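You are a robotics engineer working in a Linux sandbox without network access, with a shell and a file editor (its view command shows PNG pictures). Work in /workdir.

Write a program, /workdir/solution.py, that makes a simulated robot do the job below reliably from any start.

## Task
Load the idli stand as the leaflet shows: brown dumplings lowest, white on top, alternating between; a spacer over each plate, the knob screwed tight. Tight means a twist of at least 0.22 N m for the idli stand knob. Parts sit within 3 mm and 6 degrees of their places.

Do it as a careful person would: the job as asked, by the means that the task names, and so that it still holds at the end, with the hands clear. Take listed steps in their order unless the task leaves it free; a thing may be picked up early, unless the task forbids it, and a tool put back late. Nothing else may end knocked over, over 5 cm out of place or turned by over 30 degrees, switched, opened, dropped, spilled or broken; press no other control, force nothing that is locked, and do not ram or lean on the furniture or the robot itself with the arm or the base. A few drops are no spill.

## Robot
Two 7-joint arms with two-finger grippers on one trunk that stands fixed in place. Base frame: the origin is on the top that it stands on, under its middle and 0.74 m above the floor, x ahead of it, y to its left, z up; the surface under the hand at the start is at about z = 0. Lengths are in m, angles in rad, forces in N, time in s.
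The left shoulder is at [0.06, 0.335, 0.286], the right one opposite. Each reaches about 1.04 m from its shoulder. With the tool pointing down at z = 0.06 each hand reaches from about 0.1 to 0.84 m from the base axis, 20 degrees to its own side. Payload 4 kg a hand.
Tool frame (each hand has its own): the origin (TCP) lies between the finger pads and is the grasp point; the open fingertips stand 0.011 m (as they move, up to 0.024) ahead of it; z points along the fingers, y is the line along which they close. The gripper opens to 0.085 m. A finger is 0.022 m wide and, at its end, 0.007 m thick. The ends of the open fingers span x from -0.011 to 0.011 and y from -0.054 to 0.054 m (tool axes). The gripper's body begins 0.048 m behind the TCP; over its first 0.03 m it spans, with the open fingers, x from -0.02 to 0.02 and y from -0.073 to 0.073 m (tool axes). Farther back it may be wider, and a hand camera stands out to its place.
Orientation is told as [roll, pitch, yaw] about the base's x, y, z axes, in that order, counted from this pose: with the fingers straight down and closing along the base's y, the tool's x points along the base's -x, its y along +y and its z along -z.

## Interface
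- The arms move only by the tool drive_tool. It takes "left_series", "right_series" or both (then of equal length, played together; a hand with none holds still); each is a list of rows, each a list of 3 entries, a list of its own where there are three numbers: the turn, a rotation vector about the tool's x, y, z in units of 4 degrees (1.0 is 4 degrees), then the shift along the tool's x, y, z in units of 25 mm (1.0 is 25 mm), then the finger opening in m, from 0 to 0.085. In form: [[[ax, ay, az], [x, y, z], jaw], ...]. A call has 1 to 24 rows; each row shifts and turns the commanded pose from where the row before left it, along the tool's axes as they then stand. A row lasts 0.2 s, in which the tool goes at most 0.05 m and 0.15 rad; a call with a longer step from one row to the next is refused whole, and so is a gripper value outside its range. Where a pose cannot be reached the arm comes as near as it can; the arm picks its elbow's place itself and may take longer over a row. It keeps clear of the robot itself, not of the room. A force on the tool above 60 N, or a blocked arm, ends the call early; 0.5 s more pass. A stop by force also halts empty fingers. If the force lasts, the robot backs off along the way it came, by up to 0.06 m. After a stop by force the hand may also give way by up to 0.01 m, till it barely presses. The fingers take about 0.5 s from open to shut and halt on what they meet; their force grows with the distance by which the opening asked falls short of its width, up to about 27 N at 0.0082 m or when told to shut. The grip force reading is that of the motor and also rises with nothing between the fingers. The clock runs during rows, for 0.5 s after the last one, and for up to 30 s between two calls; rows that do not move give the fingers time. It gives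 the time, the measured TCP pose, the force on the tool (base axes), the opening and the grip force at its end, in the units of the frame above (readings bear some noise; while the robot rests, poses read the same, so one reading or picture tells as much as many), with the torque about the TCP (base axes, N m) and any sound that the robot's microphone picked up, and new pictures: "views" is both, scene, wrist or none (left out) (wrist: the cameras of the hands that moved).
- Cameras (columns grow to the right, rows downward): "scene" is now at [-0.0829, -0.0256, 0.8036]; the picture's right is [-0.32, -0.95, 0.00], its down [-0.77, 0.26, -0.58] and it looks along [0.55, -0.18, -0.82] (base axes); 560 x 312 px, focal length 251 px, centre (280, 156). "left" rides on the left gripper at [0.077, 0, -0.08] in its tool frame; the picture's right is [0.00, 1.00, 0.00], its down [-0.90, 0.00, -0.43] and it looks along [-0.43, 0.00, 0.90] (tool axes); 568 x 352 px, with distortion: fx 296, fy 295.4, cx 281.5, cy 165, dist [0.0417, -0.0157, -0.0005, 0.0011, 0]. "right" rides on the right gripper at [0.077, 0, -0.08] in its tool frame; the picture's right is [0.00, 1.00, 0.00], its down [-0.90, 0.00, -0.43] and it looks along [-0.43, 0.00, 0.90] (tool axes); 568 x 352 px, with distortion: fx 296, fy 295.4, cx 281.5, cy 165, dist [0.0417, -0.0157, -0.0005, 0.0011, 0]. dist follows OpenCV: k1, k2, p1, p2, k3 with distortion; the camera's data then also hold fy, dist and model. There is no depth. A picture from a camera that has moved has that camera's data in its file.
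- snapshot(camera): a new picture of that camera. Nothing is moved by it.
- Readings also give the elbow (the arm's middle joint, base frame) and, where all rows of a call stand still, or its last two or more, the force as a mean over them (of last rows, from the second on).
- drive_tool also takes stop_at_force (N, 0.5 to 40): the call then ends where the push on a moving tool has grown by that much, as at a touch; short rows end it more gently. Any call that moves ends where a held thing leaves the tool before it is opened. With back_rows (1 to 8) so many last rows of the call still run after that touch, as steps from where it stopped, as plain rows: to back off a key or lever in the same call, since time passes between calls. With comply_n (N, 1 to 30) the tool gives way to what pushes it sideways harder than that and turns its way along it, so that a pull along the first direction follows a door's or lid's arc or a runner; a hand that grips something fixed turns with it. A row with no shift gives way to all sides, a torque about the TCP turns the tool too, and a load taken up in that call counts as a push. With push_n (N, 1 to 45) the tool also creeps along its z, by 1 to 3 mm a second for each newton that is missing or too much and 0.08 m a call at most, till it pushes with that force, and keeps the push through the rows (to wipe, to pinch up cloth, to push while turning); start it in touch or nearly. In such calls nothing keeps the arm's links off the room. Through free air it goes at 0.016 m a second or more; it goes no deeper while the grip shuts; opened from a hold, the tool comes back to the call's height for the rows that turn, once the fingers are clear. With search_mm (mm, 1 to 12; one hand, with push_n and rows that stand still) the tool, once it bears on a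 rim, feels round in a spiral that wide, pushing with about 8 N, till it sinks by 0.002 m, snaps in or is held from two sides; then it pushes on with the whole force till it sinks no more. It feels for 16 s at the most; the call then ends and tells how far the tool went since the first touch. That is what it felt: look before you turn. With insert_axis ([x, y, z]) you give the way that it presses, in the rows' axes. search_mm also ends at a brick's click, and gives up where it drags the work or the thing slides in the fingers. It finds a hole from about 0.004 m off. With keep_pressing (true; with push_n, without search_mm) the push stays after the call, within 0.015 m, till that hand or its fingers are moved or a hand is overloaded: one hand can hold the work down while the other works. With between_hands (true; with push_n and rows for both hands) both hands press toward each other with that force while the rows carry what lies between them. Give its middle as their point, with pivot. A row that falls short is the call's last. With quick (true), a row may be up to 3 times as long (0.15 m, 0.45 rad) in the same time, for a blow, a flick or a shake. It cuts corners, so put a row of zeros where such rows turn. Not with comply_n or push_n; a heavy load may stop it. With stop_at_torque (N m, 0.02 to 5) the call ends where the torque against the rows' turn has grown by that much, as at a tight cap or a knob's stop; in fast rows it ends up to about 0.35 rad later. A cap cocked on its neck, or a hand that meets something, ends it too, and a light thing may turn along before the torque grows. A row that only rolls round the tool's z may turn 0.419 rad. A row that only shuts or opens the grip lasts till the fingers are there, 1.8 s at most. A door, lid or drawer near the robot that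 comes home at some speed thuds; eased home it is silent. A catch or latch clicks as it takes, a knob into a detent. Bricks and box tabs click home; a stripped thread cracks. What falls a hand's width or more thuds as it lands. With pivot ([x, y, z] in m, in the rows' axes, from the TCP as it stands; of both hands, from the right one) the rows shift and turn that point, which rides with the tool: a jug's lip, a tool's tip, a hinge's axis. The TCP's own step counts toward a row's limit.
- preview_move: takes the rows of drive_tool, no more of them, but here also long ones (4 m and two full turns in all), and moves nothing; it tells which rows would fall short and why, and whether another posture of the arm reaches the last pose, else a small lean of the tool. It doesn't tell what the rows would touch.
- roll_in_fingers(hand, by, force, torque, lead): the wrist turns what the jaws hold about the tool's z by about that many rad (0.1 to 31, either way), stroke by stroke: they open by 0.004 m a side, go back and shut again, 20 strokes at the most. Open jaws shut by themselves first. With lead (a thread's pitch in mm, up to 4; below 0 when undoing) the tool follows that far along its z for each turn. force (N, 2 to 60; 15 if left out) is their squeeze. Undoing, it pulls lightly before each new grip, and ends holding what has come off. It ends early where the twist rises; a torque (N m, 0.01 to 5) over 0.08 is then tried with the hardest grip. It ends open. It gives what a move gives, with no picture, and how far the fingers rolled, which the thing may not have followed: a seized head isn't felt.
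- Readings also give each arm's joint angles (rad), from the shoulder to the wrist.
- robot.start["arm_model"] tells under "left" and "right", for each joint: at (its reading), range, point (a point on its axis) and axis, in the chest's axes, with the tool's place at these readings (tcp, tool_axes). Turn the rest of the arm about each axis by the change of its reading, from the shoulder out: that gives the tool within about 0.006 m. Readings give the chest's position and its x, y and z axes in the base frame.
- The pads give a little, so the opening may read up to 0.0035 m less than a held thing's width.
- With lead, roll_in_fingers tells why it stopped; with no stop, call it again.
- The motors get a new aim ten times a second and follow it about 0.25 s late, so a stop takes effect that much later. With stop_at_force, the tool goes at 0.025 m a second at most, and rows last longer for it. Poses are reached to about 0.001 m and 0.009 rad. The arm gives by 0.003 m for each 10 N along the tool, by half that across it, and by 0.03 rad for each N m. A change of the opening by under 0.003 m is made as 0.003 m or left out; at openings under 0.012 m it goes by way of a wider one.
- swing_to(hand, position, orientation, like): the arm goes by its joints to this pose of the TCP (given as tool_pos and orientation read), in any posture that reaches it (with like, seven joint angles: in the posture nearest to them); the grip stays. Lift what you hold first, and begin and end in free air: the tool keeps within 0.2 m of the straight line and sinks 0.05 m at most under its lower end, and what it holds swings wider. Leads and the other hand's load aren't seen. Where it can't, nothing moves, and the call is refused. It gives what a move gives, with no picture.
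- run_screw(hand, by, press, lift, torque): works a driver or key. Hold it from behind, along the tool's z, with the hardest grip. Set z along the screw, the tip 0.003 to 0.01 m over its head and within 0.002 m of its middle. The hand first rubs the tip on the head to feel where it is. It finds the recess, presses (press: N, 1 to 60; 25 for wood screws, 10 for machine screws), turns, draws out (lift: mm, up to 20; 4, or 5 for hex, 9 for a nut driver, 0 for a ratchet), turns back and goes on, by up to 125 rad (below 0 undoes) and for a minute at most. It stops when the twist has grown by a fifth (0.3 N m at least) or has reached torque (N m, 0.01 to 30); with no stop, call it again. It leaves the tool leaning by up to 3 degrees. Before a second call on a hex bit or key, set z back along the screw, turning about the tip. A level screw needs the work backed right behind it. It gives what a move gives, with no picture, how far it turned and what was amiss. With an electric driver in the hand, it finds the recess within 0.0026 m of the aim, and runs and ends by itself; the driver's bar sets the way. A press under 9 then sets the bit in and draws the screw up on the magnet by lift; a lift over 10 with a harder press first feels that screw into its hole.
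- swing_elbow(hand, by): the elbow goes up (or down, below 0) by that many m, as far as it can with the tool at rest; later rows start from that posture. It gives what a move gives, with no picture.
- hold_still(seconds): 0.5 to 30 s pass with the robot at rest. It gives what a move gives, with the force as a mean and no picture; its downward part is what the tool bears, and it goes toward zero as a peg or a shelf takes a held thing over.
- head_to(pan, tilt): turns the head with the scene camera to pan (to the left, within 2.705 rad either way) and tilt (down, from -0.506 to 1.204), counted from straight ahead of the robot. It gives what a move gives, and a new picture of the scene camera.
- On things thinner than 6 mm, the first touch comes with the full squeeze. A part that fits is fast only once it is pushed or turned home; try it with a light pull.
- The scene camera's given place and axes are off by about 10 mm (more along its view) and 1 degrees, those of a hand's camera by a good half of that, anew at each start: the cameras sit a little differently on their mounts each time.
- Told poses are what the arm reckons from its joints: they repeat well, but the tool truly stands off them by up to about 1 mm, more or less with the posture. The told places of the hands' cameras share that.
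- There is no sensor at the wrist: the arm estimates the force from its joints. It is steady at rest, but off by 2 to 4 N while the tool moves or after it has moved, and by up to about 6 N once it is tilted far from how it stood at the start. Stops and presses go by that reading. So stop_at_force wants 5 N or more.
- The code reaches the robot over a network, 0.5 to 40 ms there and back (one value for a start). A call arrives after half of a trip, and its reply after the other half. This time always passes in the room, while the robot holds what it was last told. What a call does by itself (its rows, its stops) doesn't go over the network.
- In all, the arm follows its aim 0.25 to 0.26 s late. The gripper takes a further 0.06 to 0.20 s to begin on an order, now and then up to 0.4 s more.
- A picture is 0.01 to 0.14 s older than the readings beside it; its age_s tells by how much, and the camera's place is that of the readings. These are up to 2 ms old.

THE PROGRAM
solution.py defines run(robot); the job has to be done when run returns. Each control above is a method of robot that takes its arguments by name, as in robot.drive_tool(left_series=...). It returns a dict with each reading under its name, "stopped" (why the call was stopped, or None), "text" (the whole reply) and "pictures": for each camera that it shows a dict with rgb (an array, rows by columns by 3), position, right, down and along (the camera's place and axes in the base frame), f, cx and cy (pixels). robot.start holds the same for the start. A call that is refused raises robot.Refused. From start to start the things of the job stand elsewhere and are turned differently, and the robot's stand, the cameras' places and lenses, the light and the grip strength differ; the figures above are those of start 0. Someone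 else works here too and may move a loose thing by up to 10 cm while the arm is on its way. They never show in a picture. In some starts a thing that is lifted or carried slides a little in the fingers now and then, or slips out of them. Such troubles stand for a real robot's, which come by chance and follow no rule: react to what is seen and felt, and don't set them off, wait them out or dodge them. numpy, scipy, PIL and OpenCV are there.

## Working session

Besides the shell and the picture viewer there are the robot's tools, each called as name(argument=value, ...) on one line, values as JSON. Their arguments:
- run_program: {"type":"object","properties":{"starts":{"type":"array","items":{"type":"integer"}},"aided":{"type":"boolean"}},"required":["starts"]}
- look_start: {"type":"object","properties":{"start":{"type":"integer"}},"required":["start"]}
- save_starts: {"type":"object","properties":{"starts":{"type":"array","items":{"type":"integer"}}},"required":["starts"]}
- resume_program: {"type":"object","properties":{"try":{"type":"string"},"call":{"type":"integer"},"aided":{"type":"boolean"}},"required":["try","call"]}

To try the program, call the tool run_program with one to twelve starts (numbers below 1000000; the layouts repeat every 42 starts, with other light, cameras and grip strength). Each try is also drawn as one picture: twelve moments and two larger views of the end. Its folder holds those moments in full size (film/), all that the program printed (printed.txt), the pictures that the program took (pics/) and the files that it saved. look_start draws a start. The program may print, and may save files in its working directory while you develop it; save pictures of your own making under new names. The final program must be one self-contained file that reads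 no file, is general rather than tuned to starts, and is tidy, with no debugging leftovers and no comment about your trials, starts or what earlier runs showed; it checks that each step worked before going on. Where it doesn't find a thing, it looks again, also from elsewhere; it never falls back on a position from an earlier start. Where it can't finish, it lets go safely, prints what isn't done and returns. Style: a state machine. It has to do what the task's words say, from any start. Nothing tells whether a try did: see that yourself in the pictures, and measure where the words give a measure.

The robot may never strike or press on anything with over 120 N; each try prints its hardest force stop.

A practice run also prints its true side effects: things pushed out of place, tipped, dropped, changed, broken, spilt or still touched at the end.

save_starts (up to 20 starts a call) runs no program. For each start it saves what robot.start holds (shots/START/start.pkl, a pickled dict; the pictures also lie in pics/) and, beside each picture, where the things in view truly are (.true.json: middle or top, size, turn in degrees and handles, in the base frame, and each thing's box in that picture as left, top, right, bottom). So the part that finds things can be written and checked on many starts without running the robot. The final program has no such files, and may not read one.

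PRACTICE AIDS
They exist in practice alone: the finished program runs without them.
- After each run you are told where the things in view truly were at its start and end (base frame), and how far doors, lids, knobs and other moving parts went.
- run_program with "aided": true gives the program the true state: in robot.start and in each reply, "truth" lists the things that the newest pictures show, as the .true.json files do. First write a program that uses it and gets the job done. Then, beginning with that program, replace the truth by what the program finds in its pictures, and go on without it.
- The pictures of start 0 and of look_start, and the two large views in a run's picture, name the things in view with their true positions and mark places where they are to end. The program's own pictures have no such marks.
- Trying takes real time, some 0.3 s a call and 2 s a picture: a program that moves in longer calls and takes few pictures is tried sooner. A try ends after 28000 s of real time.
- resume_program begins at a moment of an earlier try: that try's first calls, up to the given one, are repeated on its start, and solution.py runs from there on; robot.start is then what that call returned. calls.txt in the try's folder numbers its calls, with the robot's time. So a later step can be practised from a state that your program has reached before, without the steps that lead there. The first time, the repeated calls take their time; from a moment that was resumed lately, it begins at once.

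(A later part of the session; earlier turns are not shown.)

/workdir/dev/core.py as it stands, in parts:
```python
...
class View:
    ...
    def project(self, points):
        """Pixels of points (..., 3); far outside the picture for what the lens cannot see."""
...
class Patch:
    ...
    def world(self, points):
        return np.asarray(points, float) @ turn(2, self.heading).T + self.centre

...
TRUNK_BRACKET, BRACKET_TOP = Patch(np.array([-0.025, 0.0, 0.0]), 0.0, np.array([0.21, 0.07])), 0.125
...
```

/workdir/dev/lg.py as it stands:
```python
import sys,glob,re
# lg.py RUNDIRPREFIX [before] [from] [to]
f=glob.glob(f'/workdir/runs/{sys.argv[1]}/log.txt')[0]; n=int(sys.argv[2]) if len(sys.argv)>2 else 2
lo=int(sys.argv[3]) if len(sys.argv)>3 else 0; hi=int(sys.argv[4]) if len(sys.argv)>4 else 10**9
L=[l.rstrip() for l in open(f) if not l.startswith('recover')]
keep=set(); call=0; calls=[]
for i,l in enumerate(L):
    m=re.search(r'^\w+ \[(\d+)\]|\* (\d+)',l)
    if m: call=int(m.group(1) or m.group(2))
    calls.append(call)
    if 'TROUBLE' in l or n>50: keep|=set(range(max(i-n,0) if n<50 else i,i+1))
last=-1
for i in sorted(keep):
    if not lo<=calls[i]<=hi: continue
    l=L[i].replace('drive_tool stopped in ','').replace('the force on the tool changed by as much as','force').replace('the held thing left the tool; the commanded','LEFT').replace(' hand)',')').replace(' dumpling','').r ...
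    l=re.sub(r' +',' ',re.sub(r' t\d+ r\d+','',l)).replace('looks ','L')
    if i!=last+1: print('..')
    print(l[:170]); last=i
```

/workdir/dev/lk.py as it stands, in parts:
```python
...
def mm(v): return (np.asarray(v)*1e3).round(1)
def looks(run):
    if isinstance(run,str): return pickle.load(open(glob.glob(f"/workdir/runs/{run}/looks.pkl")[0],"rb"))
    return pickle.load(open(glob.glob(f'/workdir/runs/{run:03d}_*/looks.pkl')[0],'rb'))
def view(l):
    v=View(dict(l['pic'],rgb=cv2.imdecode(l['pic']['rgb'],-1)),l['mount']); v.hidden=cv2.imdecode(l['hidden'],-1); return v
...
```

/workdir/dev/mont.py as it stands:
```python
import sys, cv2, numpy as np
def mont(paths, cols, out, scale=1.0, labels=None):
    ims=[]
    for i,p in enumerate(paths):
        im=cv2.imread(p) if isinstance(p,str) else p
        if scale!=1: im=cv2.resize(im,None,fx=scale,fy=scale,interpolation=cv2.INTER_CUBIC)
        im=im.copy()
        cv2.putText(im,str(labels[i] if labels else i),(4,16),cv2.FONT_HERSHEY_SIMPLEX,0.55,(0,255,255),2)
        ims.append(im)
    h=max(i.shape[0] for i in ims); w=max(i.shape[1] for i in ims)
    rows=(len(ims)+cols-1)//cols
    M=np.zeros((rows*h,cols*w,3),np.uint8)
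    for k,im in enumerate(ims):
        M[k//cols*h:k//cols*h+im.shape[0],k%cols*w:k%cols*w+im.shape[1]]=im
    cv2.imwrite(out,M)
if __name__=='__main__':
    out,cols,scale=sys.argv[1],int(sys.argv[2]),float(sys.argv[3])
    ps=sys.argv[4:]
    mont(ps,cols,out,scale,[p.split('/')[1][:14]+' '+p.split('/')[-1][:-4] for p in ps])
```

```bash
cd /workdir/dev; ./py lg.py 050_start19 99 0 330 | cut -c1-160 | grep -v -E "part err|hold|seen off|load" | head -80
```

```text
survey [0] L0-1 table [291. 196. 0.] 270 leaflet [623.5 136. 0. ] tray [ 314.9 -109.6 0. ] 94
check [0] L0-0 TROUBLE plate of tier 2 has to be set right []
choose [4] L1-0 #6 plate right lean 40/40 cost 0.1 from [193.3 135.6 66. ] to [193.3 135.6 66. ] -> AIM
aim [4] L1-1 top err [-0.5 1.1 0. ] yaw0.1 
carry [13] L3-4 top err [-0.5 1.1 -0. ] yaw0.1 
 * 21 row 6 (right): force [200.3 133.7 190.9] F [1.4, 0.9, 0.0] Tz 0.46 w 0.0208 31.6
 * 23 row 15 (right): force [200.6 133.9 106. ] F [1.2, -0.2, 3.0] Tz 0.42 w 0.0208 31.8
thread [19] L5-4 plate/spacer [200.2 133.8 227.7]
check [26] L5-5 goal-truth [0.1 1. 0. ] yaw0.1 top [0.1 1. 0. ] yaw0.1 
choose [27] L6-5 #7 spacer right lean 40/40 cost 1.8 from [443.3 134.9 0. ] to [194.1 136. 92. ] -> PICK
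carry [37] L7-7 top err [0.3 1. 0. ] yaw0.1 
 * 43 row 9 (right): force [199.5 132.8 120.7] F [-0.3, -2.2, 3.4] Tz 0.26 w 0.0208 32.0
thread [40] L8-7 plate/spacer [199.4 132.5 217. ]
check [46] L8-8 goal-truth [-0.2 1.3 -0. ] top [-0.2 1.3 0. ] yaw0.1 
choose [47] L9-8 #8 brown right lean 10/10 cost 2.9 from [ 389.4 -132.5 4. ] to [171.4 176.5 68. ] -> PICK
carry [57] L10-10 top err [-0.3 1. 0. ] yaw0.2 
check [66] L12-12 goal-truth [-1.7 2.3 -0.5] top [-0.3 1.1 0. ] yaw0.1 INWELL 1.8
choose [67] L13-12 #9 white right lean 0/0 cost 2.7 from [310.4 -2. 4. ] to [153.5 113.7 68. ] -> PICK
 * 78 row 6 (right): LEFT [310.6 -3. 34.2] F [0.1, 1.7, 2.3] Tz 0.15 w 0.0343 0.1
carry [81] L14-14 top err [-0.7 1. 0. ] yaw0.1 
check [90] L16-16 goal-truth [-1.7 1.8 -0.5] top [-0.5 1.2 0. ] yaw0.1 INWELL 1.4
choose [91] L17-16 #10 brown right lean -30/-30 cost 3.9 from [ 260.5 -210.2 4. ] to [215.9 96. 68. ] -> PICK
carry [103] L18-18 top err [0. 2.4 0. ] yaw-0.1 
check [115] L20-20 goal-truth [ 0.2 1.7 -0.5] top [0.1 2. 0. ] yaw-0.2 INWELL 0.4
choose [116] L21-20 #11 white right lean 10/10 cost 3.0 from [248.9 -76.1 4. ] to [234.4 159.2 68. ] -> PICK
carry [126] L22-22 top err [-0. 1.4 0. ] yaw0.1 
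check [134] L24-24 goal-truth [ 0.3 0.8 -0.5] top [0.1 1.4 0. ] yaw0.1 INWELL 0.7
choose [135] L25-24 #12 plate left lean 40/40 cost 1.2 from [356.5 664.2 0. ] to [194.1 136.4 110. ] -> AIM
aim [135] L25-25 top err [ 0.3 -1. 0. ] yaw-0.2 
carry [151] L27-28 top err [ 0.3 -1. 0. ] yaw-0.2 
 * 158 row 6 (left): force w [200.9 135. 191.6] F [-2.1, 1.9, 0.8] Tz 0.46 w 0.0216 31.6
 * 164 row 6 (left): force w [201.2 134.9 191.3] F [-2.4, 0.7, 2.5] Tz 0.27 w 0.0216 31.6
 * 170 row 3 (left): force w [201.2 133.4 202.4] F [-1.8, 0.9, 0.2] Tz 0.37 w 0.0216 31.6
 * 175 row 6 (left): force w [201.3 135.3 191.5] F [-4.0, 1.6, -0.4] Tz 0.21 w 0.0216 31.9
 * 180 row 7 (left): force w [200.7 135.5 176.6] F [-4.8, 0.0, 0.6] Tz 0.32 w 0.0208 32.1
 * 181 row 6 (left): force w [202.3 135. 149.8] F [-2.4, 0.6, -0.8] Tz 0.28 w 0.0208 31.9
thread [156] L29-28 plate/spacer [202. 135. 228.6]
check [184] L29-29 TROUBLE plate of tier 3 has to be set right []
choose [188] L30-29 #12 plate left lean 40/40 cost 0.4 from [196.5 133.8 110. ] to [196.5 133.8 110. ] -> AIM
aim [188] L30-30 top err [-0.7 -1.2 -0. ] yaw0.3 
carry [202] L32-33 top err [ 0.3 -0.2 0. ] yaw-0.3 
 * 213 row 6 (left): force w [202. 136.5 149.6] F [-0.5, 0.4, 0.9] Tz 0.35 w 0.0216 31.7
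thread [208] L34-33 plate/spacer [202.5 136.8 228.3]
check [216] L34-34 goal-truth [ 0.2 -0.8 -0. ] yaw0.3 top [ 0.2 -0.8 -0. ] yaw0.3 
choose [217] L35-34 TROUBLE no way found to place spacer of tier 3 []
choose [220] L35-34
search [220] L35-41 lacking [0, 0, 0, 0, 0]
choose [236] L42-41 TROUBLE no way found to place spacer of tier 3 []
choose [239] L42-41
search [239] L42-48 lacking [0, 0, 0, 0, 0]
choose [257] L49-48 TROUBLE no way found to place spacer of tier 3 []
choose [260] L49-48
search [260] L49-55 lacking [0, 0, 0, 0, 0]
choose [278] L56-55 TROUBLE no way found to place spacer of tier 3 []
choose [281] L56-55
search [281] L56-62 lacking [0, 0, 0, 0, 0]
choose [299] L63-62 TROUBLE no way found to place spacer of tier 3 []
choose [302] L63-62
search [302] L63-69 lacking [0, 0, 0, 0, 0]
choose [320] L70-69 TROUBLE no way found to place spacer of tier 3 []
choose [323] L70-69
search [323] L70-76 lacking [0, 0, 0, 0, 0]
```

View /workdir/runs/050_start19/film.png

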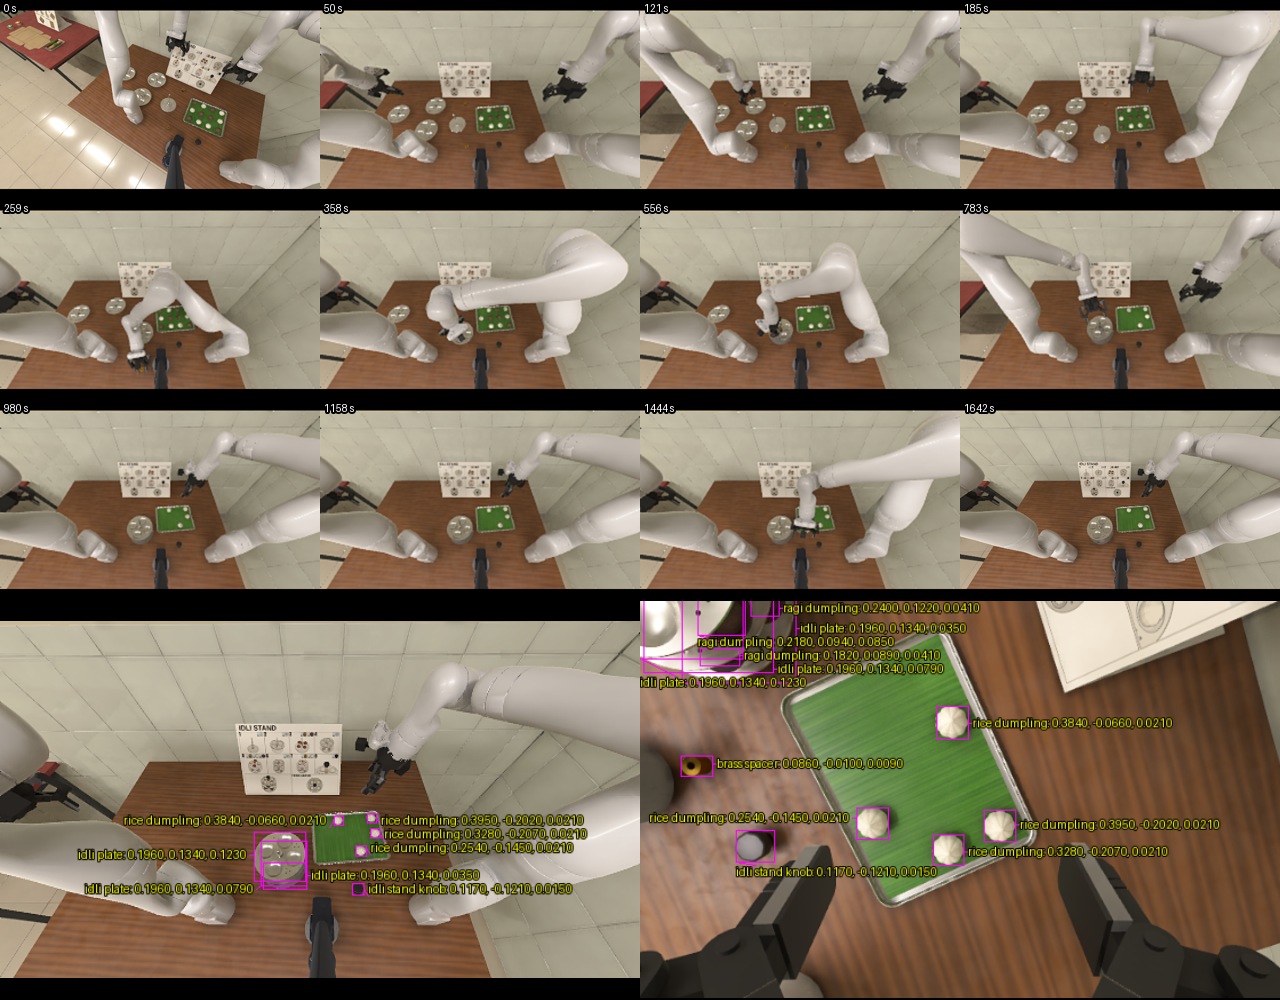

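```bash
cd /workdir/dev; cat ../src/g_plan.py ../src/b_arm.py; cat lk.py; cat probe_trunk.py
```

```text
# ---------------------------------------------------------------- obstacles and planning

LINK_PADDING = 0.015        # by how much the links' balls are wider than the links


class Obstacles:
    """The table's top, upright cylinders, convex solids and balls."""

    def __init__(self):
        self.posts, self.solids, self.balls = [], [], []

    def add_solid(self, patch, faces, margin):
        """A convex solid from (outward normal, point on the face) pairs in a patch's frame."""
        normals = np.array([np.divide(n, np.linalg.norm(n)) for n, _ in faces]) @ turn(2, patch.heading).T
        points = patch.world([point for _, point in faces])
        self.solids.append((normals, (normals * points).sum(1) + margin))

    def add_box(self, patch, top, margin, lean=0.0):
        """A box on a patch; its face on the -y side leans back by `lean` over its height."""
        x, y = patch.size / 2
        self.add_solid(patch, [((1, 0, 0), (x, 0, 0)), ((-1, 0, 0), (-x, 0, 0)), ((0, 1, 0), (0, y, 0)),
                               ((0, -top, lean), (0, -y, 0)), ((0, 0, 1), (0, 0, top))], margin)

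    def clearance(self, balls, posts=()):
        """The least distance of any of the balls (..., n, 4) from the obstacles and further posts."""
        balls = np.asarray(balls, np.float32)
        x, y, z = balls[..., 0], balls[..., 1], balls[..., 2]
        least = z.copy()
        for px, py, radius, top in np.array(self.posts + list(posts), np.float32).reshape(-1, 4):
            aside, above = np.hypot(x - px, y - py) - radius, z - top
            outside = np.hypot(np.maximum(aside, 0), np.maximum(above, 0))
            least = np.minimum(least, outside + np.minimum(np.maximum(aside, above), 0))
        for normals, offsets in self.solids:
            least = np.minimum(least, np.max([balls[..., :3] @ n - d for n, d in zip(normals, offsets)], 0))
        for bx, by, bz, radius in np.array(self.balls, np.float32).reshape(-1, 4):
            least = np.minimum(least, np.sqrt((x - bx) ** 2 + (y - by) ** 2 + (z - bz) ** 2) - radius)
        return np.nan_to_num((least - balls[..., 3]).min(-1), nan=-1.0)


def own_column(arm):
    """The arm's fixed lower part, which its hand has to keep off."""
    return [(*arm.shoulder[:2], 0.060, 0.20), (*arm.shoulder[:2], 0.066, arm.shoulder[2] + 0.06)]


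def arm_clearance(arm, obstacles, joints, hand):
    position, axes, elbow, wrist = arm.forward(joints)
    return np.minimum(obstacles.clearance(arm.link_balls(elbow, wrist)) + LINK_PADDING,
                      obstacles.clearance(carried(hand, position, axes), own_column(arm)))


@dataclass
class Postures:
    """For each of some tool paths and each wrist branch, the best way for an arm to follow it."""
    cost: np.ndarray        # (paths, 2); inf where there is none
    joints: np.ndarray      # (paths, 2, 7) at the last point of the path


def postures(arm, obstacles, points, axes, hand, room=0.002):
    """Rates straight tool paths, given as points (paths, n, 3) with fixed tool axes (paths, 3, 3)."""
    twists, flips = np.array([0, 0.35, -0.35, 0.7, -0.7, 1.1, -1.1]), np.array([1, -1])
    joints = arm.inverse(points[:, None, None], axes[:, None, None, None],
                         twists[:, None], flips[:, None, None])
    slack = arm.slack(joints).min(-1)
    with np.errstate(invalid="ignore"):
        jump = np.abs(np.diff(joints, axis=-2)).max((-1, -2), initial=0)
        fine = (slack > 0.1) & (jump < 0.8)
    cost = np.full(fine.shape, np.inf)
    paths = np.flatnonzero(fine.any((1, 2)))
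    if len(paths):
        spare = np.full(len(points), -1.0)
        spare[paths] = obstacles.clearance(carried(hand, points[paths], axes[paths, None]),
                                           own_column(arm)).min(-1)
        fine &= (spare > room)[:, None, None]
        path, _, twist = np.nonzero(fine)
        good = joints[fine]
        links = obstacles.clearance(arm.link_balls(*arm.forward(good)[2:])).min(-1, initial=1)

        def short(value, enough):
            return np.maximum(0, 1 - value / enough) ** 2

        cost[fine] = np.where(links < 0.005, np.inf, (
            3 * short(slack[fine], 0.5) + 3 * short(good[..., 3].min(-1), 0.8)
            + 2 * short(np.abs(good[..., 5]).min(-1), 0.45) + 3 * short(spare[path], 0.015)
            + 3 * short(np.pi - np.abs(good[..., 0]).max(-1), 1.4) + 2 * short(links, 0.06)
            + 0.4 * twists[twist] ** 2 + 0.5 * jump[fine]))
    best = cost.argmin(-1)[..., None]
    return Postures(np.take_along_axis(cost, best, -1)[..., 0],
                    np.take_along_axis(joints[..., -1, :], best[..., None], -2)[..., 0, :])


def travel_cost(a, b):
    """A measure for the swing between two sets of joint angles."""
    return np.sqrt((((a - b) * [1.5, 1.5, 1.2, 1.0, 0.7, 0.7, 0.4]) ** 2).sum(-1))


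def joint_line(a, b, step=0.035):
    return np.linspace(a, b, 2 + int(travel_cost(a, b) / step))


def route(arm, obstacles, start, goal, hand, upright=None):
    """Joint angles to swing through from start to goal, or None.

    With `upright`, a direction in the tool frame, that direction is kept pointing roughly up.
    """
    ends = arm_clearance(arm, obstacles, np.array([start, goal]), hand)

    def passable(joints):
        need = np.minimum(margin, np.minimum(ends[0] - 0.002 + 0.04 * travel_cost(joints, start),
                                             ends[1] - 0.002 + 0.04 * travel_cost(joints, goal)))
        fine = arm_clearance(arm, obstacles, joints, hand) > need
        return fine if upright is None else fine & ((arm.forward(joints)[1] @ upright)[:, 2] > np.cos(tilt))

    def joined(a, b):
        line = joint_line(a, b)[1:]
        return passable(line[::6]).all() and passable(line).all()

    def raised(joints):
        position, axes = arm.forward(joints)[:2]
        inward = np.r_[(arm.shoulder - position)[:2], 0]
        shifts = np.array([rise * UP + share * inward for rise in (0.06, 0.13, 0.22) for share in (0, 0.2, -0.2)])
        return arm.inverse(position + shifts, axes, joints[2] * arm.sign[2], np.sign(joints[5]))

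    random = np.random.default_rng(0)
    for tilt, margin, count, spread in ((20 * DEG, 0.022, 150, 0.25), (45 * DEG, 0.018, 300, 0.5),
                                        (np.pi, 0.014, 500, 0.9)):
        if not passable(np.array([start, goal])).all():
            continue
        between = start + random.random((count, 1)) * (goal - start) + random.normal(0, spread, (count, 7))
        nodes = np.vstack([raised(start), raised(goal), between])
        nodes = nodes[arm.slack(nodes) > 0.1]
        nodes = np.vstack([start, goal, nodes[passable(nodes)][:70]])
        lengths = travel_cost(nodes[:, None], nodes[None]) + 0.3
        checked = set()
        for _ in range(250):
            distance, before = dijkstra(lengths, indices=1, return_predecessors=True)
            if not np.isfinite(distance[0]):
                break
            path = [0]
            while path[-1] != 1:
                path.append(before[path[-1]])
            for a, b in zip(path, path[1:]):
                if (a, b) not in checked and not joined(nodes[a], nodes[b]):
                    lengths[a, b] = lengths[b, a] = np.inf
                    break
                checked.add((a, b))
            else:
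                return [stop for a, b in zip(path, path[1:]) for stop in short_swings(arm, nodes[a], nodes[b])]
    return None


def short_swings(arm, a, b):
    """Splits a swing until the tool stays close to the straight line in each part."""
    path = arm.forward(np.linspace(a, b, 11))[0]
    stray = np.linalg.norm(path - np.linspace(path[0], path[-1], 11), axis=1).max()
    sag = min(path[0, 2], path[-1, 2]) - path[:, 2].min()
    if stray < 0.11 and sag < 0.03 and np.abs(a - b).max() < 2.6:
        return [b]
    return short_swings(arm, a, (a + b) / 2) + short_swings(arm, (a + b) / 2, b)


# ---------------------------------------------------------------- arm and hand model

def fingertip(opening):
    """How far the fingertips stand ahead of the TCP at this opening."""
    return np.sqrt(0.057 ** 2 - (opening / 2 - 0.006) ** 2) - 0.033


def hand_balls(opening):
    """The gripper, its camera and the wrist as balls (x, y, z, radius) in the tool frame."""
    tip, half = fingertip(opening), opening / 2
    balls = []
    for s in (-1, 1):
        balls += [(x, s * (half + 0.0035), tip - back, 0.0037)
                  for x in (-0.008, 0, 0.008) for back in (0.003, 0.013, 0.023)]
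        balls += [(0, s * (half + 0.011), tip - 0.036, 0.013),
                  (0, s * (half + 0.020), tip - 0.054, 0.016),
                  (0, s * (0.040 + 0.35 * half), -0.050, 0.016),
                  (0, s * 0.053, -0.070, 0.019),
                  (0, s * 0.020, -0.066, 0.022),
                  (0, s * 0.025, -0.090, 0.022),
                  (0.047, s * 0.026, -0.154, 0.026)]
    balls += [(*point, 0.016) for point in ring(0.023, -0.111, 8)]
    balls += [(0.079, 0, -0.100, 0.021), (0.055, 0, -0.115, 0.015), (0.047, 0, -0.154, 0.026),
              (-0.040, 0, -0.094, 0.019), (-0.040, 0, -0.113, 0.019),
              (0, 0, -0.135, 0.040), (0, 0, -0.170, 0.044), (0, 0, -0.215, 0.048),
              (0, 0, -0.262, 0.055), (0, 0, -0.310, 0.065)]
    return np.array(balls)


def carried(balls, position, axes):
    """Balls given in a frame, for many poses of that frame: (poses, balls, 4)."""
    centres = position[..., None, :] + balls[:, :3] @ np.swapaxes(axes, -1, -2)
    return np.concatenate([centres, np.broadcast_to(balls[:, 3:], centres.shape[:-1] + (1,))], -1)


class Arm:
    """Closed-form kinematics of one arm; the third joint is the free parameter."""

    def __init__(self, start, side):
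        model = start["arm_model"][side]
        points = np.array(model["point"] + [model["tcp"]], float)
        axes = np.array(model["axis"], float)
        tool = np.array(model["tool_axes"], float).T
        for i in reversed(range(7)):
            back = rotation(-model["at"][i] * axes[i] / np.linalg.norm(axes[i]))
            points[i + 1:] = (points[i + 1:] - points[i]) @ back.T + points[i]
            axes[i + 1:] = axes[i + 1:] @ back.T
            tool = back @ tool
        points += start["chest position"]
        self.side = side
        self.sign = np.sign([axes[i, 1 if i % 2 else 2] for i in range(7)])
        self.limits = np.array(model["range"], float)
        self.tool = turn(2, np.arctan2(tool[1, 0], tool[0, 0]))
        self.shoulder = at_height(points[0], points[1, 2])
        self.offsets = points[2, 1] - points[0, 1], points[4, 1] - points[2, 1]
        self.upper, self.fore, self.hand = np.diff(points[[1, 3, 5, 7], 2])

    def forward(self, joints):
        """TCP, tool axes, elbow and wrist for joint angles (..., 7)."""
        c = np.moveaxis(np.asarray(joints) * self.sign, -1, 0)
        axes = turn(2, c[0])
        elbow = self.shoulder + axes[..., 1] * self.offsets[0]
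        axes = axes @ turn(1, c[1]) @ turn(2, c[2])
        elbow = elbow + axes[..., 2] * self.upper
        wrist = elbow + axes[..., 1] * self.offsets[1]
        axes = axes @ turn(1, c[3]) @ turn(2, c[4])
        wrist = wrist + axes[..., 2] * self.fore
        axes = axes @ turn(1, c[5]) @ turn(2, c[6]) @ self.tool
        return wrist + axes[..., 2] * self.hand, axes, elbow, wrist

    def inverse(self, position, axes, twist, flip):
        """Joint angles (nan out of reach) for a pose, a twist of the upper arm and a wrist branch."""
        reach = position - axes[..., 2] * self.hand - self.shoulder
        near, far = self.offsets
        a, b = 2 * self.upper * self.fore, 2 * near * self.fore * np.sin(twist)
        rest = ((reach ** 2).sum(-1) - self.upper ** 2 - self.fore ** 2 - near ** 2 - far ** 2
                - 2 * near * far * np.cos(twist))
        with np.errstate(invalid="ignore"):
            bend = np.arctan2(b, a) + np.arccos(rest / np.hypot(a, b))
            out = self.fore * np.sin(bend)
            aside = out * np.sin(twist) + far * np.cos(twist) + near
            ahead = np.sqrt(reach[..., 0] ** 2 + reach[..., 1] ** 2 - aside ** 2)
        pan = wrap(np.arctan2(reach[..., 1], reach[..., 0]) - np.arctan2(aside, ahead))
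        lift = np.arctan2(ahead, reach[..., 2]) - np.arctan2(
            out * np.cos(twist) - far * np.sin(twist), self.upper + self.fore * np.cos(bend))
        forearm = turn(2, pan) @ turn(1, lift) @ turn(2, twist) @ turn(1, bend)
        m = np.swapaxes(forearm, -1, -2) @ axes @ self.tool.T
        wrist = (np.arctan2(flip * m[..., 1, 2], flip * m[..., 0, 2]),
                 flip * np.arccos(np.clip(m[..., 2, 2], -1, 1)),
                 np.arctan2(flip * m[..., 2, 1], -flip * m[..., 2, 0]))
        return np.stack(np.broadcast_arrays(pan, lift, twist, bend, *wrist), -1) * self.sign

    def slack(self, joints):
        """Distance of the tightest joint from its end."""
        room = np.minimum(joints - self.limits[:, 0], self.limits[:, 1] - joints).min(-1)
        return np.nan_to_num(room, nan=-1.0)

    def link_balls(self, elbow, wrist):
        """The upper arm (first five) and the forearm as balls."""
        share = np.linspace(0.2, 1, 5)[:, None]
        upper = self.shoulder + share * (elbow[..., None, :] - self.shoulder)
        fore = elbow[..., None, :] + share * (wrist - elbow)[..., None, :]
        centres = np.concatenate([upper, fore], -2)
        return np.concatenate([centres, np.full(centres.shape[:-1] + (1,), 0.065)], -1)

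    def balls(self, joints, hand):
        position, axes, elbow, wrist = self.forward(joints)
        return np.concatenate([self.link_balls(elbow, wrist), carried(hand, position, axes)], -2)

import pickle, sys, glob
sys.path.insert(0,'/workdir/dev')
from core import *
from mont import mont
np.set_printoptions(precision=1,suppress=True,linewidth=200)
KINDS={k.name:k for k in (PLATE,SPACER,KNOB,BROWN,WHITE,STAND)}
TK={'idli stand foot':STAND,'idli plate':PLATE,'brass spacer':SPACER,'ragi dumpling':BROWN,'rice dumpling':WHITE}
def mm(v): return (np.asarray(v)*1e3).round(1)
def looks(run):
    if isinstance(run,str): return pickle.load(open(glob.glob(f"/workdir/runs/{run}/looks.pkl")[0],"rb"))
    return pickle.load(open(glob.glob(f'/workdir/runs/{run:03d}_*/looks.pkl')[0],'rb'))
def view(l):
    v=View(dict(l['pic'],rgb=cv2.imdecode(l['pic']['rgb'],-1)),l['mount']); v.hidden=cv2.imdecode(l['hidden'],-1); return v
def things(l): return [Thing(KINDS[n],a,x) for n,a,x,s in l['things']]
def held(l): return l['load'] and Thing(KINDS[l['load'][0]],*l['load'][1:]).carried_to(*l['pose'])
def truth(l):
    out=[]
    for t in l['truth'] or []:
        if t['name'] in TK:
            k=TK[t['name']]; th=Thing(k,at_height(t['centre'],0 if k is STAND else t['centre'][2]-k.height/2),turn(2,np.radians(t['yaw']))); th.raw=t; out.append(th)
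    return out
def draw(v,ths,scale=2,col=(255,0,0),img=None,dim=True):
    if img is None:
        img=v.rgb.copy()
        if dim: img[v.hidden>0]=(img[v.hidden>0]*0.75).astype(np.uint8)
        img=cv2.resize(img,None,fx=scale,fy=scale,interpolation=cv2.INTER_CUBIC)
    for t in ths:
        if t is None: continue
        p,n=outline(v,t)
        for q in (v.project(t.place(p))+0.5)*scale-0.5: cv2.circle(img,tuple(np.round(q).astype(int).tolist()),1,col,-1)
        if t.kind is PLATE:
            for q in (v.project(t.place(STEAM_HOLES))+0.5)*scale-0.5: cv2.circle(img,tuple(np.round(q).astype(int).tolist()),5,col,1)
    return img
def show(ls,idx,out='/workdir/dev/m1.png',cols=2,scale=1.4,marks=True):
    ims=[]
    for i in idx:
        l=ls[i]; v=view(l)
        im=draw(v,(things(l)+[held(l)]) if marks else [],scale,dim=marks)
        cv2.putText(im,f"{i} {l['state']} #{l['done']}",(5,18),0,0.6,(0,0,255),2); ims.append(im)
    while len(ims)%cols: ims.append(np.zeros_like(ims[0]))
    cv2.imwrite(out,np.vstack([np.hstack(ims[i:i+cols]) for i in range(0,len(ims),cols)])[...,::-1])
def desc(s):
    return s and f"{s.thing.kind.name} at {mm(s.thing.at)} yaw {s.thing.yaw/DEG:.1f} tilt {s.thing.tilt/DEG:.1f} shown {s.shown:.2f} sup {s.support:.2f} holes {len(s.holes)} in {[round(x,2) for x in s.inside.values()]} dl {s.contrast('light'):.2f} dw {s.contrast('warmth'):.2f}"
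if __name__=='__main__':
    ls=looks(int(sys.argv[1]) if sys.argv[1].isdigit() else sys.argv[1]); idx=[int(a) for a in sys.argv[2:] if a.isdigit()]
    show(ls,idx,cols=min(len(idx),2 if len(idx)<5 else 3),scale=1.4 if len(idx)<5 else 1,marks='raw' not in sys.argv)
def run(robot):
    rig=Rig(robot); h=rig.hands['right']; l=rig.hands['left']
    for x in (h,l): x.move(at_height(x.pose[0],0.45),step=0.04)
    l.swing(np.array([-1.2,-0.15,0,1.7,0,1.6,0.]))
    ax=tool_axes(np.pi,75*DEG)
    print(ax.round(2))
    rig.call('swing_to',hand='right',position=[0.2,0,0.35],orientation=angles_from_axes(ax).tolist()); h.aim=h.pose
    h.grip(0.0)
    def pv(*pts):
        p=h.pose[0]; rows=[]
        for q in pts: rows.append([[0,0,0],((np.array(q)-p)@h.pose[1]/0.025).tolist(),0.0]); p=np.array(q)
        t=robot.preview_move(right_series=rows)['text']
        import re
        m=re.search(r'short by ([\d.]+) m',t)
        print(pts[-1],t[:150] if not m else (m.group(1),t[28:80]))
    for z in (0.04,0.07,0.10,0.13,0.16,0.2,0.3,0.45,0.6): pv((0.2,0,z),(-0.2,0,z))
    for z in (0.04,0.07,0.10,0.16,0.2,0.3,0.45):
        for x in (0.05,0.0,-0.05): pv((0.2,0.15,z),(x,0.15,z),(x,0.0,z))
```

```bash
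cd /workdir/dev; ./py lk.py 047_start19 0 1 2 3 4 12 raw; grep -n "trunk\|TRUNK\|BRACKET" ../src/*.py | cut -c1-140; ls ../runs | tail -12; cat ../runs/04[456]*/printed.txt | head -60 | cut -c1-200
```

```text
../src/h_world.py:5:TRUNK_FOOT = (0.0, 0.0, 0.056, 0.05)
../src/h_world.py:6:TRUNK_BRACKET, BRACKET_TOP = Patch(np.array([-0.025, 0.0, 0.0]), 0.0, np.array([0.21, 0.07])), 0.125
../src/h_world.py:146:        return (self.table.inset(part.at) > 0 and gap(part.at, TRUNK_FOOT) > TRUNK_FOOT[2] + 0.01
../src/h_world.py:169:        found.posts.append(TRUNK_FOOT)
../src/h_world.py:171:        found.add_box(TRUNK_BRACKET, BRACKET_TOP, 0.0)
../src/k_rig.py:200:        view.cover(np.vstack([ring(TRUNK_FOOT[2], z, 16) for z in (0, TRUNK_FOOT[3])]))
../src/k_rig.py:201:        view.cover(TRUNK_BRACKET.world([(*corner * TRUNK_BRACKET.size, z) for z in (TRUNK_FOOT[3], BRACKET_TOP)
../src/k_rig.py:203:        view.hide(np.array([(MAST_AT + MAST_SLOPE * z, 0, z, MAST_RADIUS) for z in np.arange(BRACKET_TOP, 0.7, 0.025)]))
046_start48
047_start13
047_start14
047_start17
047_start19
047_start23
047_start29
047_start46
047_start50
048_start14
049_start14
050_start19
[[-0.26  0.   -0.97]
 [-0.    1.    0.  ]
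 [ 0.97  0.   -0.26]]
(-0.2, 0, 0.04) ('0.282', " row 2 (row 2: the arm would meet the robot's body; ")
(-0.2, 0, 0.07) ('0.261', " row 2 (row 2: the arm would meet the robot's body; ")
(-0.2, 0, 0.1) ('0.257', " row 2 (row 2: the arm would meet the robot's body; ")
(-0.2, 0, 0.13) ('0.238', " row 2 (row 2: the arm would meet the robot's body; ")
(-0.2, 0, 0.16) ('0.231', " row 2 (row 2: the arm would meet the robot's body; ")
(-0.2, 0, 0.2) ('0.221', " row 2 (row 2: the arm would meet the robot's body; ")
(-0.2, 0, 0.3) ('0.194', " row 2 (row 2: the arm would meet the robot's body; ")
(-0.2, 0, 0.45) ('0.157', " row 2 (row 2: the arm would meet the robot's body; ")
(-0.2, 0, 0.6) ('0.118', " row 2 (row 2: the arm would meet the robot's body; ")
(0.05, 0.0, 0.04) ('0.056', " row 3 (row 3: the arm would meet the robot's body; ")
(0.0, 0.0, 0.04) ('0.082', " row 3 (row 3: the arm would meet the robot's body; ")
(-0.05, 0.0, 0.04) ('0.114', " row 3 (row 3: the arm would meet the robot's body; ")
(0.05, 0.0, 0.07) ('0.029', " row 3 (row 3: the arm would meet the robot's body; ")
(0.0, 0.0, 0.07) ('0.059', " row 3 (row 3: the arm would meet the robot's body; ")
(-0.05, 0.0, 0.07) ('0.094', " row 3 (row 3: the arm would meet the robot's body; ")
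(0.05, 0.0, 0.1) ('0.025', " row 3 (row 3: the arm would meet the robot's body; ")
(0.0, 0.0, 0.1) ('0.05', " row 3 (row 3: the arm would meet the robot's body; ")
(-0.05, 0.0, 0.1) ('0.077', " row 3 (row 3: the arm would meet the robot's body; ")
(0.05, 0.0, 0.16) every row is in reach
(0.0, 0.0, 0.16) ('0.033', " row 3 (row 3: the arm would meet the robot's body; ")
(-0.05, 0.0, 0.16) ('0.066', " row 3 (row 3: the arm would meet the robot's body; ")
(0.05, 0.0, 0.2) every row is in reach
(0.0, 0.0, 0.2) ('0.03', " row 3 (row 3: the arm would meet the robot's body; ")
(-0.05, 0.0, 0.2) ('0.057', " row 3 (row 3: the arm would meet the robot's body; ")
(0.05, 0.0, 0.3) every row is in reach
(0.0, 0.0, 0.3) every row is in reach
(-0.05, 0.0, 0.3) ('0.034', " row 3 (row 3: the arm would meet the robot's body; ")
(0.05, 0.0, 0.45) every row is in reach
(0.0, 0.0, 0.45) every row is in reach
(-0.05, 0.0, 0.45) ('0.02', " row 3 (row 3: the arm would meet the robot's body; ")
[0.3 0.2 0.1] []
(4, 0) at [ 4.1 -0.2  6.1] stop [ 4.4 -0.5 -0.4] press [ 4.4 -0.3 -0.4] rolled [ 5.   0.3 -0.4] pull 1.6 dF [-0.7 -0.3 -2.8] back [ 2.6  0.8 -0.4]  [1. 1. 0.]
(-4, 0) at [-4.2  0.9  5.8] stop [-4.4  0.3  0.6] press [-4.2  0.5  0.5] rolled [-0.5  0.6 -2.1] pull 0.0 dF [-1.1  0.9 -5.4] back [-2.1 -0.4 -1.5]  [-3. -1.  0.]
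(0, 3) at [-0.5  2.4  5.2] stop [ 0.4  2.7 -0.3] press [ 0.4  2.8 -0.3] rolled [ 1.8  3.8 -0.6] pull 2.7 dF [-0.3  0.1 -3.5] back [ 0.5  3.1 -1.4]  [-1.  3.  0.]
(0, -3) at [-0.3 -3.1  5.7] stop [ 0.1 -3.  -2. ] press [ 0.  -2.6 -2.2] rolled [ 0.3 -0.9 -3.9] pull 0.1 dF [ 0.1  0.6 -5.3] back [ 0.9 -2.8 -3.6]  [ 0. -3.  0.]
(3, 0) at [2.5 0.1 6.3] stop [ 1.3 -0.  -3.5] press [ 1.3  0.1 -3.5] rolled [ 1.   2.3 -4.5] pull 0.4 dF [ 0.1  1.  -5.2] back [ 2.7  1.2 -3.6]  [1. 1. 0.]
(-3, 0) at [-3.4  0.4  6.5] stop [-2.9  0.8 -2.2] press [-2.9  0.8 -2.2] rolled [ 0.3  0.8 -3.3] pull -0.2 dF [-1.1 -0.8 -4.9] back [-1.5 -0.1 -3.2]  [-3. -1.  0.]
(2, 0) at [ 2.3 -0.2  6.1] stop [ 1.8  0.2 -3.1] press [ 1.8  0.2 -3.1] rolled [ 0.8  1.4 -4.3] pull 0.1 dF [ 0.5  1.1 -3.9] back [ 2.1  0.4 -3.2]  [1. 0. 0.]
(-2, 0) at [-1.9 -0.6  6.4] stop [-2.6 -0.4 -1.9] press [-2.6 -0.3 -1.9] rolled [-0.2  1.4 -3.9] pull -0.2 dF [ 0.6  0.7 -5.3] back [-0.8 -0.1 -3.5]  [-2.  0.  0.]
(0, 2) at [0.1 1.7 6.1] stop [-0.1  2.5 -2.4] press [-0.1  2.4 -2.4] rolled [ 0.3  1.1 -3.7] pull 0.1 dF [ 0.7  0.8 -9.5] back [ 0.8  1.9 -3.2]  [0. 1. 0.]
(0, -2) at [ 0.9 -2.7  7. ] stop [ 0.8 -2.3 -2.2] press [ 0.8 -2.1 -2.2] rolled [ 0.3  0.  -4.6] pull 0.1 dF [-0.3 -0.5 -5.9] back [ 1.6 -1.  -3.6]  [ 0. -1.  0.]
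(0, 0) at [-0.5  0.5  5.6] stop [ 0.5 -0.3 -2.7] press [ 1.  -0.2 -3.3] rolled [ 0.1  0.5 -4.2] pull 0.0 dF [ 0.8  1.1 -9.2] back [ 0.8  0.5 -3.2]  [0. 0. 0.]
```

View /workdir/dev/m1.png

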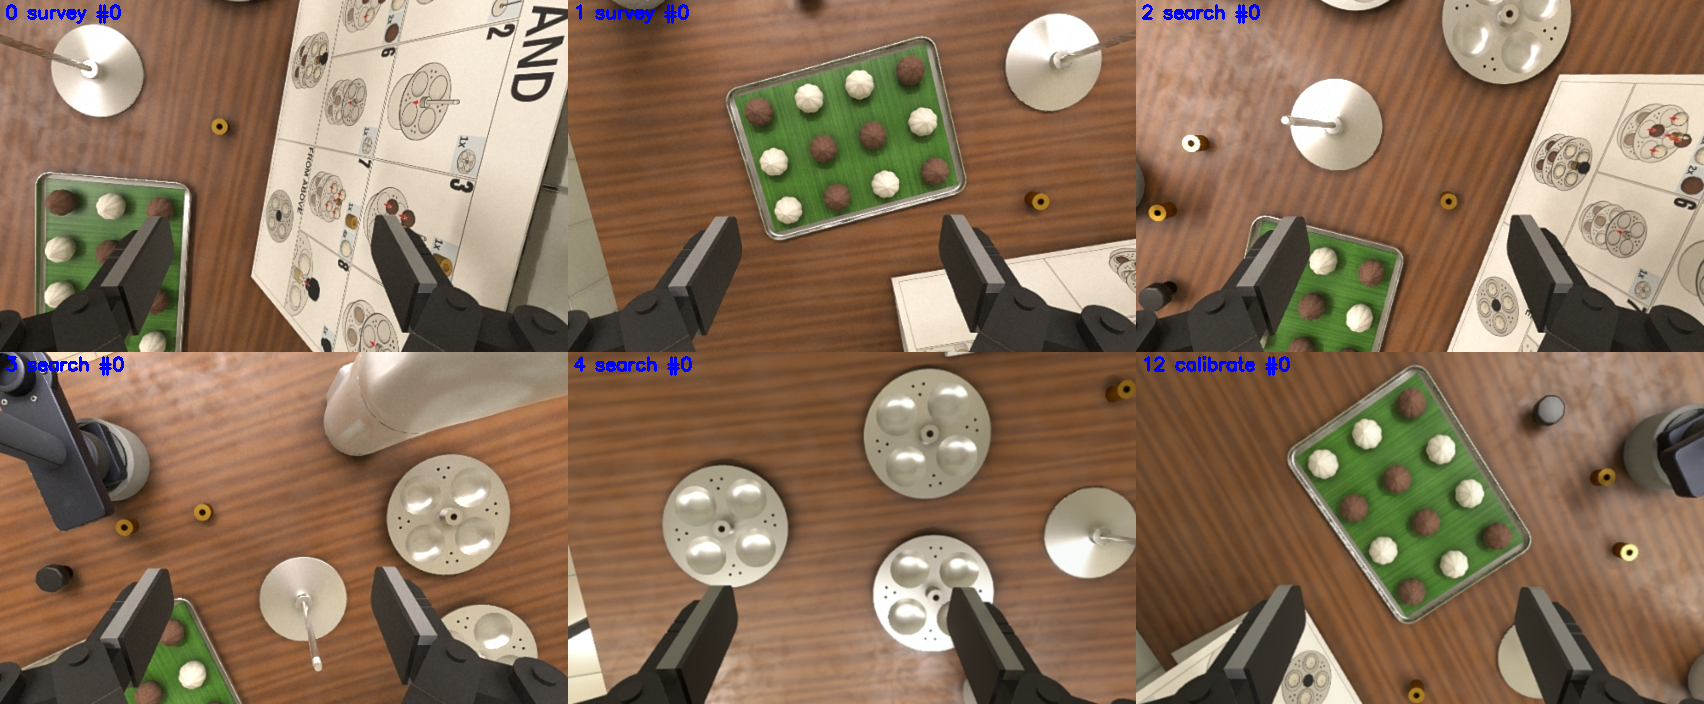

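```bash
cd /workdir/dev; cat > /tmp/b.py <<'E'
from lk import *
out=[]
for run in ('047_start19','050_start19'):
    ls=looks(run)
    for i,l in enumerate(ls):
        v=view(l); p=v.project(np.array([[0.05,0,0.11]]))[0]
        d=np.array([0.05,0,0.11])-v.origin
        if 40<p[0]<530 and 30<p[1]<250 and d@v.axes[:,2]>0: out.append((run,i,l,v,p)); print(run,i,l['state'],mm(v.origin),p.round())
seen=[];ims=[]
for run,i,l,v,p in out:
    if any(np.linalg.norm(v.origin-o)<0.06 for o in seen) or len(ims)>=6: continue
    seen.append(v.origin); s=3
    im=cv2.resize(np.clip(v.rgb*1.5,0,255).astype(np.uint8),None,fx=s,fy=s,interpolation=cv2.INTER_CUBIC)
    for z,c in ((0.125,(255,0,0)),(0.10,(0,255,0))):
        q=(v.project(TRUNK_BRACKET.world([(x*0.105,y*0.035,z) for x,y in((1,1),(1,-1),(-1,-1),(-1,1))]))+0.5)*s
        cv2.polylines(im,[q.astype(np.int32)],True,c,1)
    x,y=(p*s).astype(int); im=np.pad(im,((300,300),(300,300),(0,0)))[y+50:y+550,x+30:x+570].copy()
    cv2.putText(im,f'{run[:3]} {i}',(5,40),0,0.7,(0,0,255),2); ims.append(im[...,::-1])
mont(ims,3,'m1.png')
E
./py /tmp/b.py
```

```text
047_start19 3 search [103.4 198.4 400.2] [ 69. 153.]
047_start19 24 pick [106.8  96.7 239.5] [ 45. 151.]
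047_start19 27 aim [213.  137.1 347.5] [ 98. 118.]
047_start19 30 carry [213.  136.4 346.3] [ 98. 118.]
047_start19 31 check [212.5 136.5 348.4] [102. 117.]
047_start19 33 carry [195.7 140.6 336.8] [ 55. 126.]
047_start19 34 check [196.6 137.5 337. ] [ 54. 124.]
047_start19 44 carry [142.6 142.8 327.3] [ 60. 149.]
047_start19 46 check [141.8 142.7 322.9] [ 56. 151.]
047_start19 51 aim [195.7 139.7 348.8] [97. 96.]
047_start19 54 carry [195.2 139.8 347.9] [95. 96.]
047_start19 55 check [195.2 140.  348.3] [97. 95.]
047_start19 56 aim [196.4 138.6 348.6] [ 78. 113.]
047_start19 57 locate [186.6 142.7 453.4] [118.  61.]
047_start19 59 locate [188.2 144.  512.7] [129. 123.]
047_start19 60 locate [188.  143.7 452. ] [108.  91.]
047_start19 61 locate [187.9 141.7 372.2] [62. 35.]
047_start19 62 locate [187.8 144.3 512.8] [130. 123.]
047_start19 63 locate [188.2 143.7 452.5] [107.  91.]
047_start19 64 locate [188.2 142.3 372.5] [65. 37.]
047_start19 65 locate [187.4 144.6 512.4] [129. 124.]
047_start19 66 locate [188.5 143.5 452.6] [108.  90.]
047_start19 67 locate [188.4 142.5 372.1] [66. 37.]
047_start19 68 locate [188.3 144.6 512.9] [130. 124.]
047_start19 69 locate [188.1 143.4 452.1] [108.  91.]
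047_start19 70 locate [188.9 142.4 372.1] [66. 35.]
047_start19 71 locate [188.4 144.3 512.8] [130. 123.]
047_start19 72 locate [188.2 143.6 452.4] [108.  91.]
047_start19 73 locate [188.6 141.9 372.1] [65. 36.]
047_start19 74 locate [188.  144.8 512.6] [129. 123.]
047_start19 75 locate [188.2 143.7 452. ] [107.  90.]
047_start19 76 locate [188.3 142.7 372. ] [65. 36.]
047_start19 77 locate [188.4 144.2 512.8] [131. 122.]
047_start19 78 locate [187.9 144.1 452.1] [108.  91.]
047_start19 79 locate [189.2 142.7 371.9] [65. 36.]
047_start19 80 locate [187.9 145.  513.4] [130. 124.]
047_start19 81 locate [187.9 143.4 452.6] [107.  90.]
047_start19 82 locate [188.5 142.6 372.4] [64. 36.]
047_start19 83 locate [188.5 144.4 512.6] [130. 124.]
047_start19 84 locate [188.6 143.4 452.3] [108.  90.]
047_start19 85 locate [188.7 142.4 372.3] [66. 36.]
047_start19 86 locate [188.4 144.3 512.8] [131. 124.]
047_start19 87 locate [188.8 143.1 452.7] [108.  90.]
047_start19 88 locate [188.4 142.4 372.1] [66. 37.]
047_start19 89 locate [189.2 144.9 512.7] [130. 124.]
050_start19 0 check [195.3 139.7 348.2] [97. 95.]
050_start19 1 aim [196.5 138.5 348.7] [ 78. 113.]
050_start19 2 pick [196.1 138.8 348.3] [92. 98.]
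050_start19 4 carry [195.9 139.5 348. ] [ 79. 114.]
050_start19 5 check [196.9 138.4 348.3] [ 77. 114.]
050_start19 14 carry [ 77.6 146.  313. ] [50. 59.]
050_start19 16 check [ 79.7 145.9 309.8] [46. 59.]
050_start19 18 carry [315.5  33.9 263.5] [465. 156.]
050_start19 20 check [315.8  34.6 258.7] [467. 162.]
050_start19 25 aim [188.9 136.7 343.7] [121.  73.]
050_start19 28 carry [188.3 136.7 343.3] [120.  72.]
050_start19 29 check [189.9 135.1 344.4] [121.  72.]
050_start19 30 aim [191.3 132.9 343.5] [195.  34.]
050_start19 31 pick [191.3 133.  343.9] [160.  50.]
050_start19 33 carry [191.3 132.5 344. ] [196.  35.]
050_start19 34 check [191.  133.5 344. ] [195.  35.]
050_start19 35 search [ 75.6 -13.8 303.6] [306. 100.]
050_start19 36 search [ 74.2 -13.1 403.5] [295. 113.]
050_start19 38 search [ 97.9 196.7 403.9] [70. 80.]
050_start19 42 search [ 81.7  -4.7 310. ] [280.  86.]
050_start19 43 search [ 79.2  -4.7 410.6] [280. 105.]
050_start19 45 search [106.5 204.4 410.4] [ 93. 220.]
050_start19 49 search [ 80.2  -4.8 309.9] [280.  87.]
050_start19 50 search [ 79.3  -5.5 410.6] [280. 104.]
050_start19 52 search [106.2 203.8 410.7] [ 90. 220.]
050_start19 56 search [ 80.4  -4.5 310.1] [280.  86.]
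050_start19 57 search [ 79.6  -4.9 411. ] [280. 105.]
050_start19 59 search [106.6 204.4 410.8] [ 92. 219.]
050_start19 63 search [ 80.5  -4.6 310.3] [280.  87.]
050_start19 64 search [ 79.8  -5.3 411.4] [279. 104.]
050_start19 66 search [106.3 204.2 410.7] [ 91. 218.]
050_start19 70 search [ 80.8  -5.2 310.8] [281.  86.]
050_start19 71 search [ 79.7  -4.7 410.8] [279. 105.]
050_start19 73 search [107.  204.  409.8] [ 92. 219.]
050_start19 77 search [ 80.9  -4.9 309.9] [281.  86.]
050_start19 78 search [ 79.9  -6.  411.2] [280. 104.]
050_start19 80 search [106.7 203.8 410.7] [ 91. 218.]
050_start19 84 search [ 80.5  -4.5 310.2] [280.  86.]
050_start19 85 search [ 79.3  -5.2 410.7] [280. 104.]
050_start19 87 search [106.8 204.4 410.3] [ 93. 220.]
050_start19 91 search [ 80.7  -5.2 310.8] [280.  87.]
050_start19 92 search [ 79.3  -5.  411.2] [280. 105.]
050_start19 94 search [106.6 204.4 411. ] [ 92. 219.]
050_start19 98 search [ 80.8  -4.6 309.8] [280.  86.]
050_start19 99 search [ 79.4  -5.2 410.4] [280. 105.]
050_start19 101 search [106.  204.4 410.5] [ 91. 219.]
050_start19 105 search [ 80.9  -4.6 309.9] [279.  86.]
050_start19 106 search [ 79.6  -4.  410.9] [280. 104.]
050_start19 108 search [106.9 204.2 410.4] [ 93. 218.]
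050_start19 112 search [ 80.7  -5.1 311. ] [280.  86.]
050_start19 113 search [ 79.4  -4.9 410.8] [281. 104.]
050_start19 115 search [105.7 204.1 410.8] [ 92. 218.]
```

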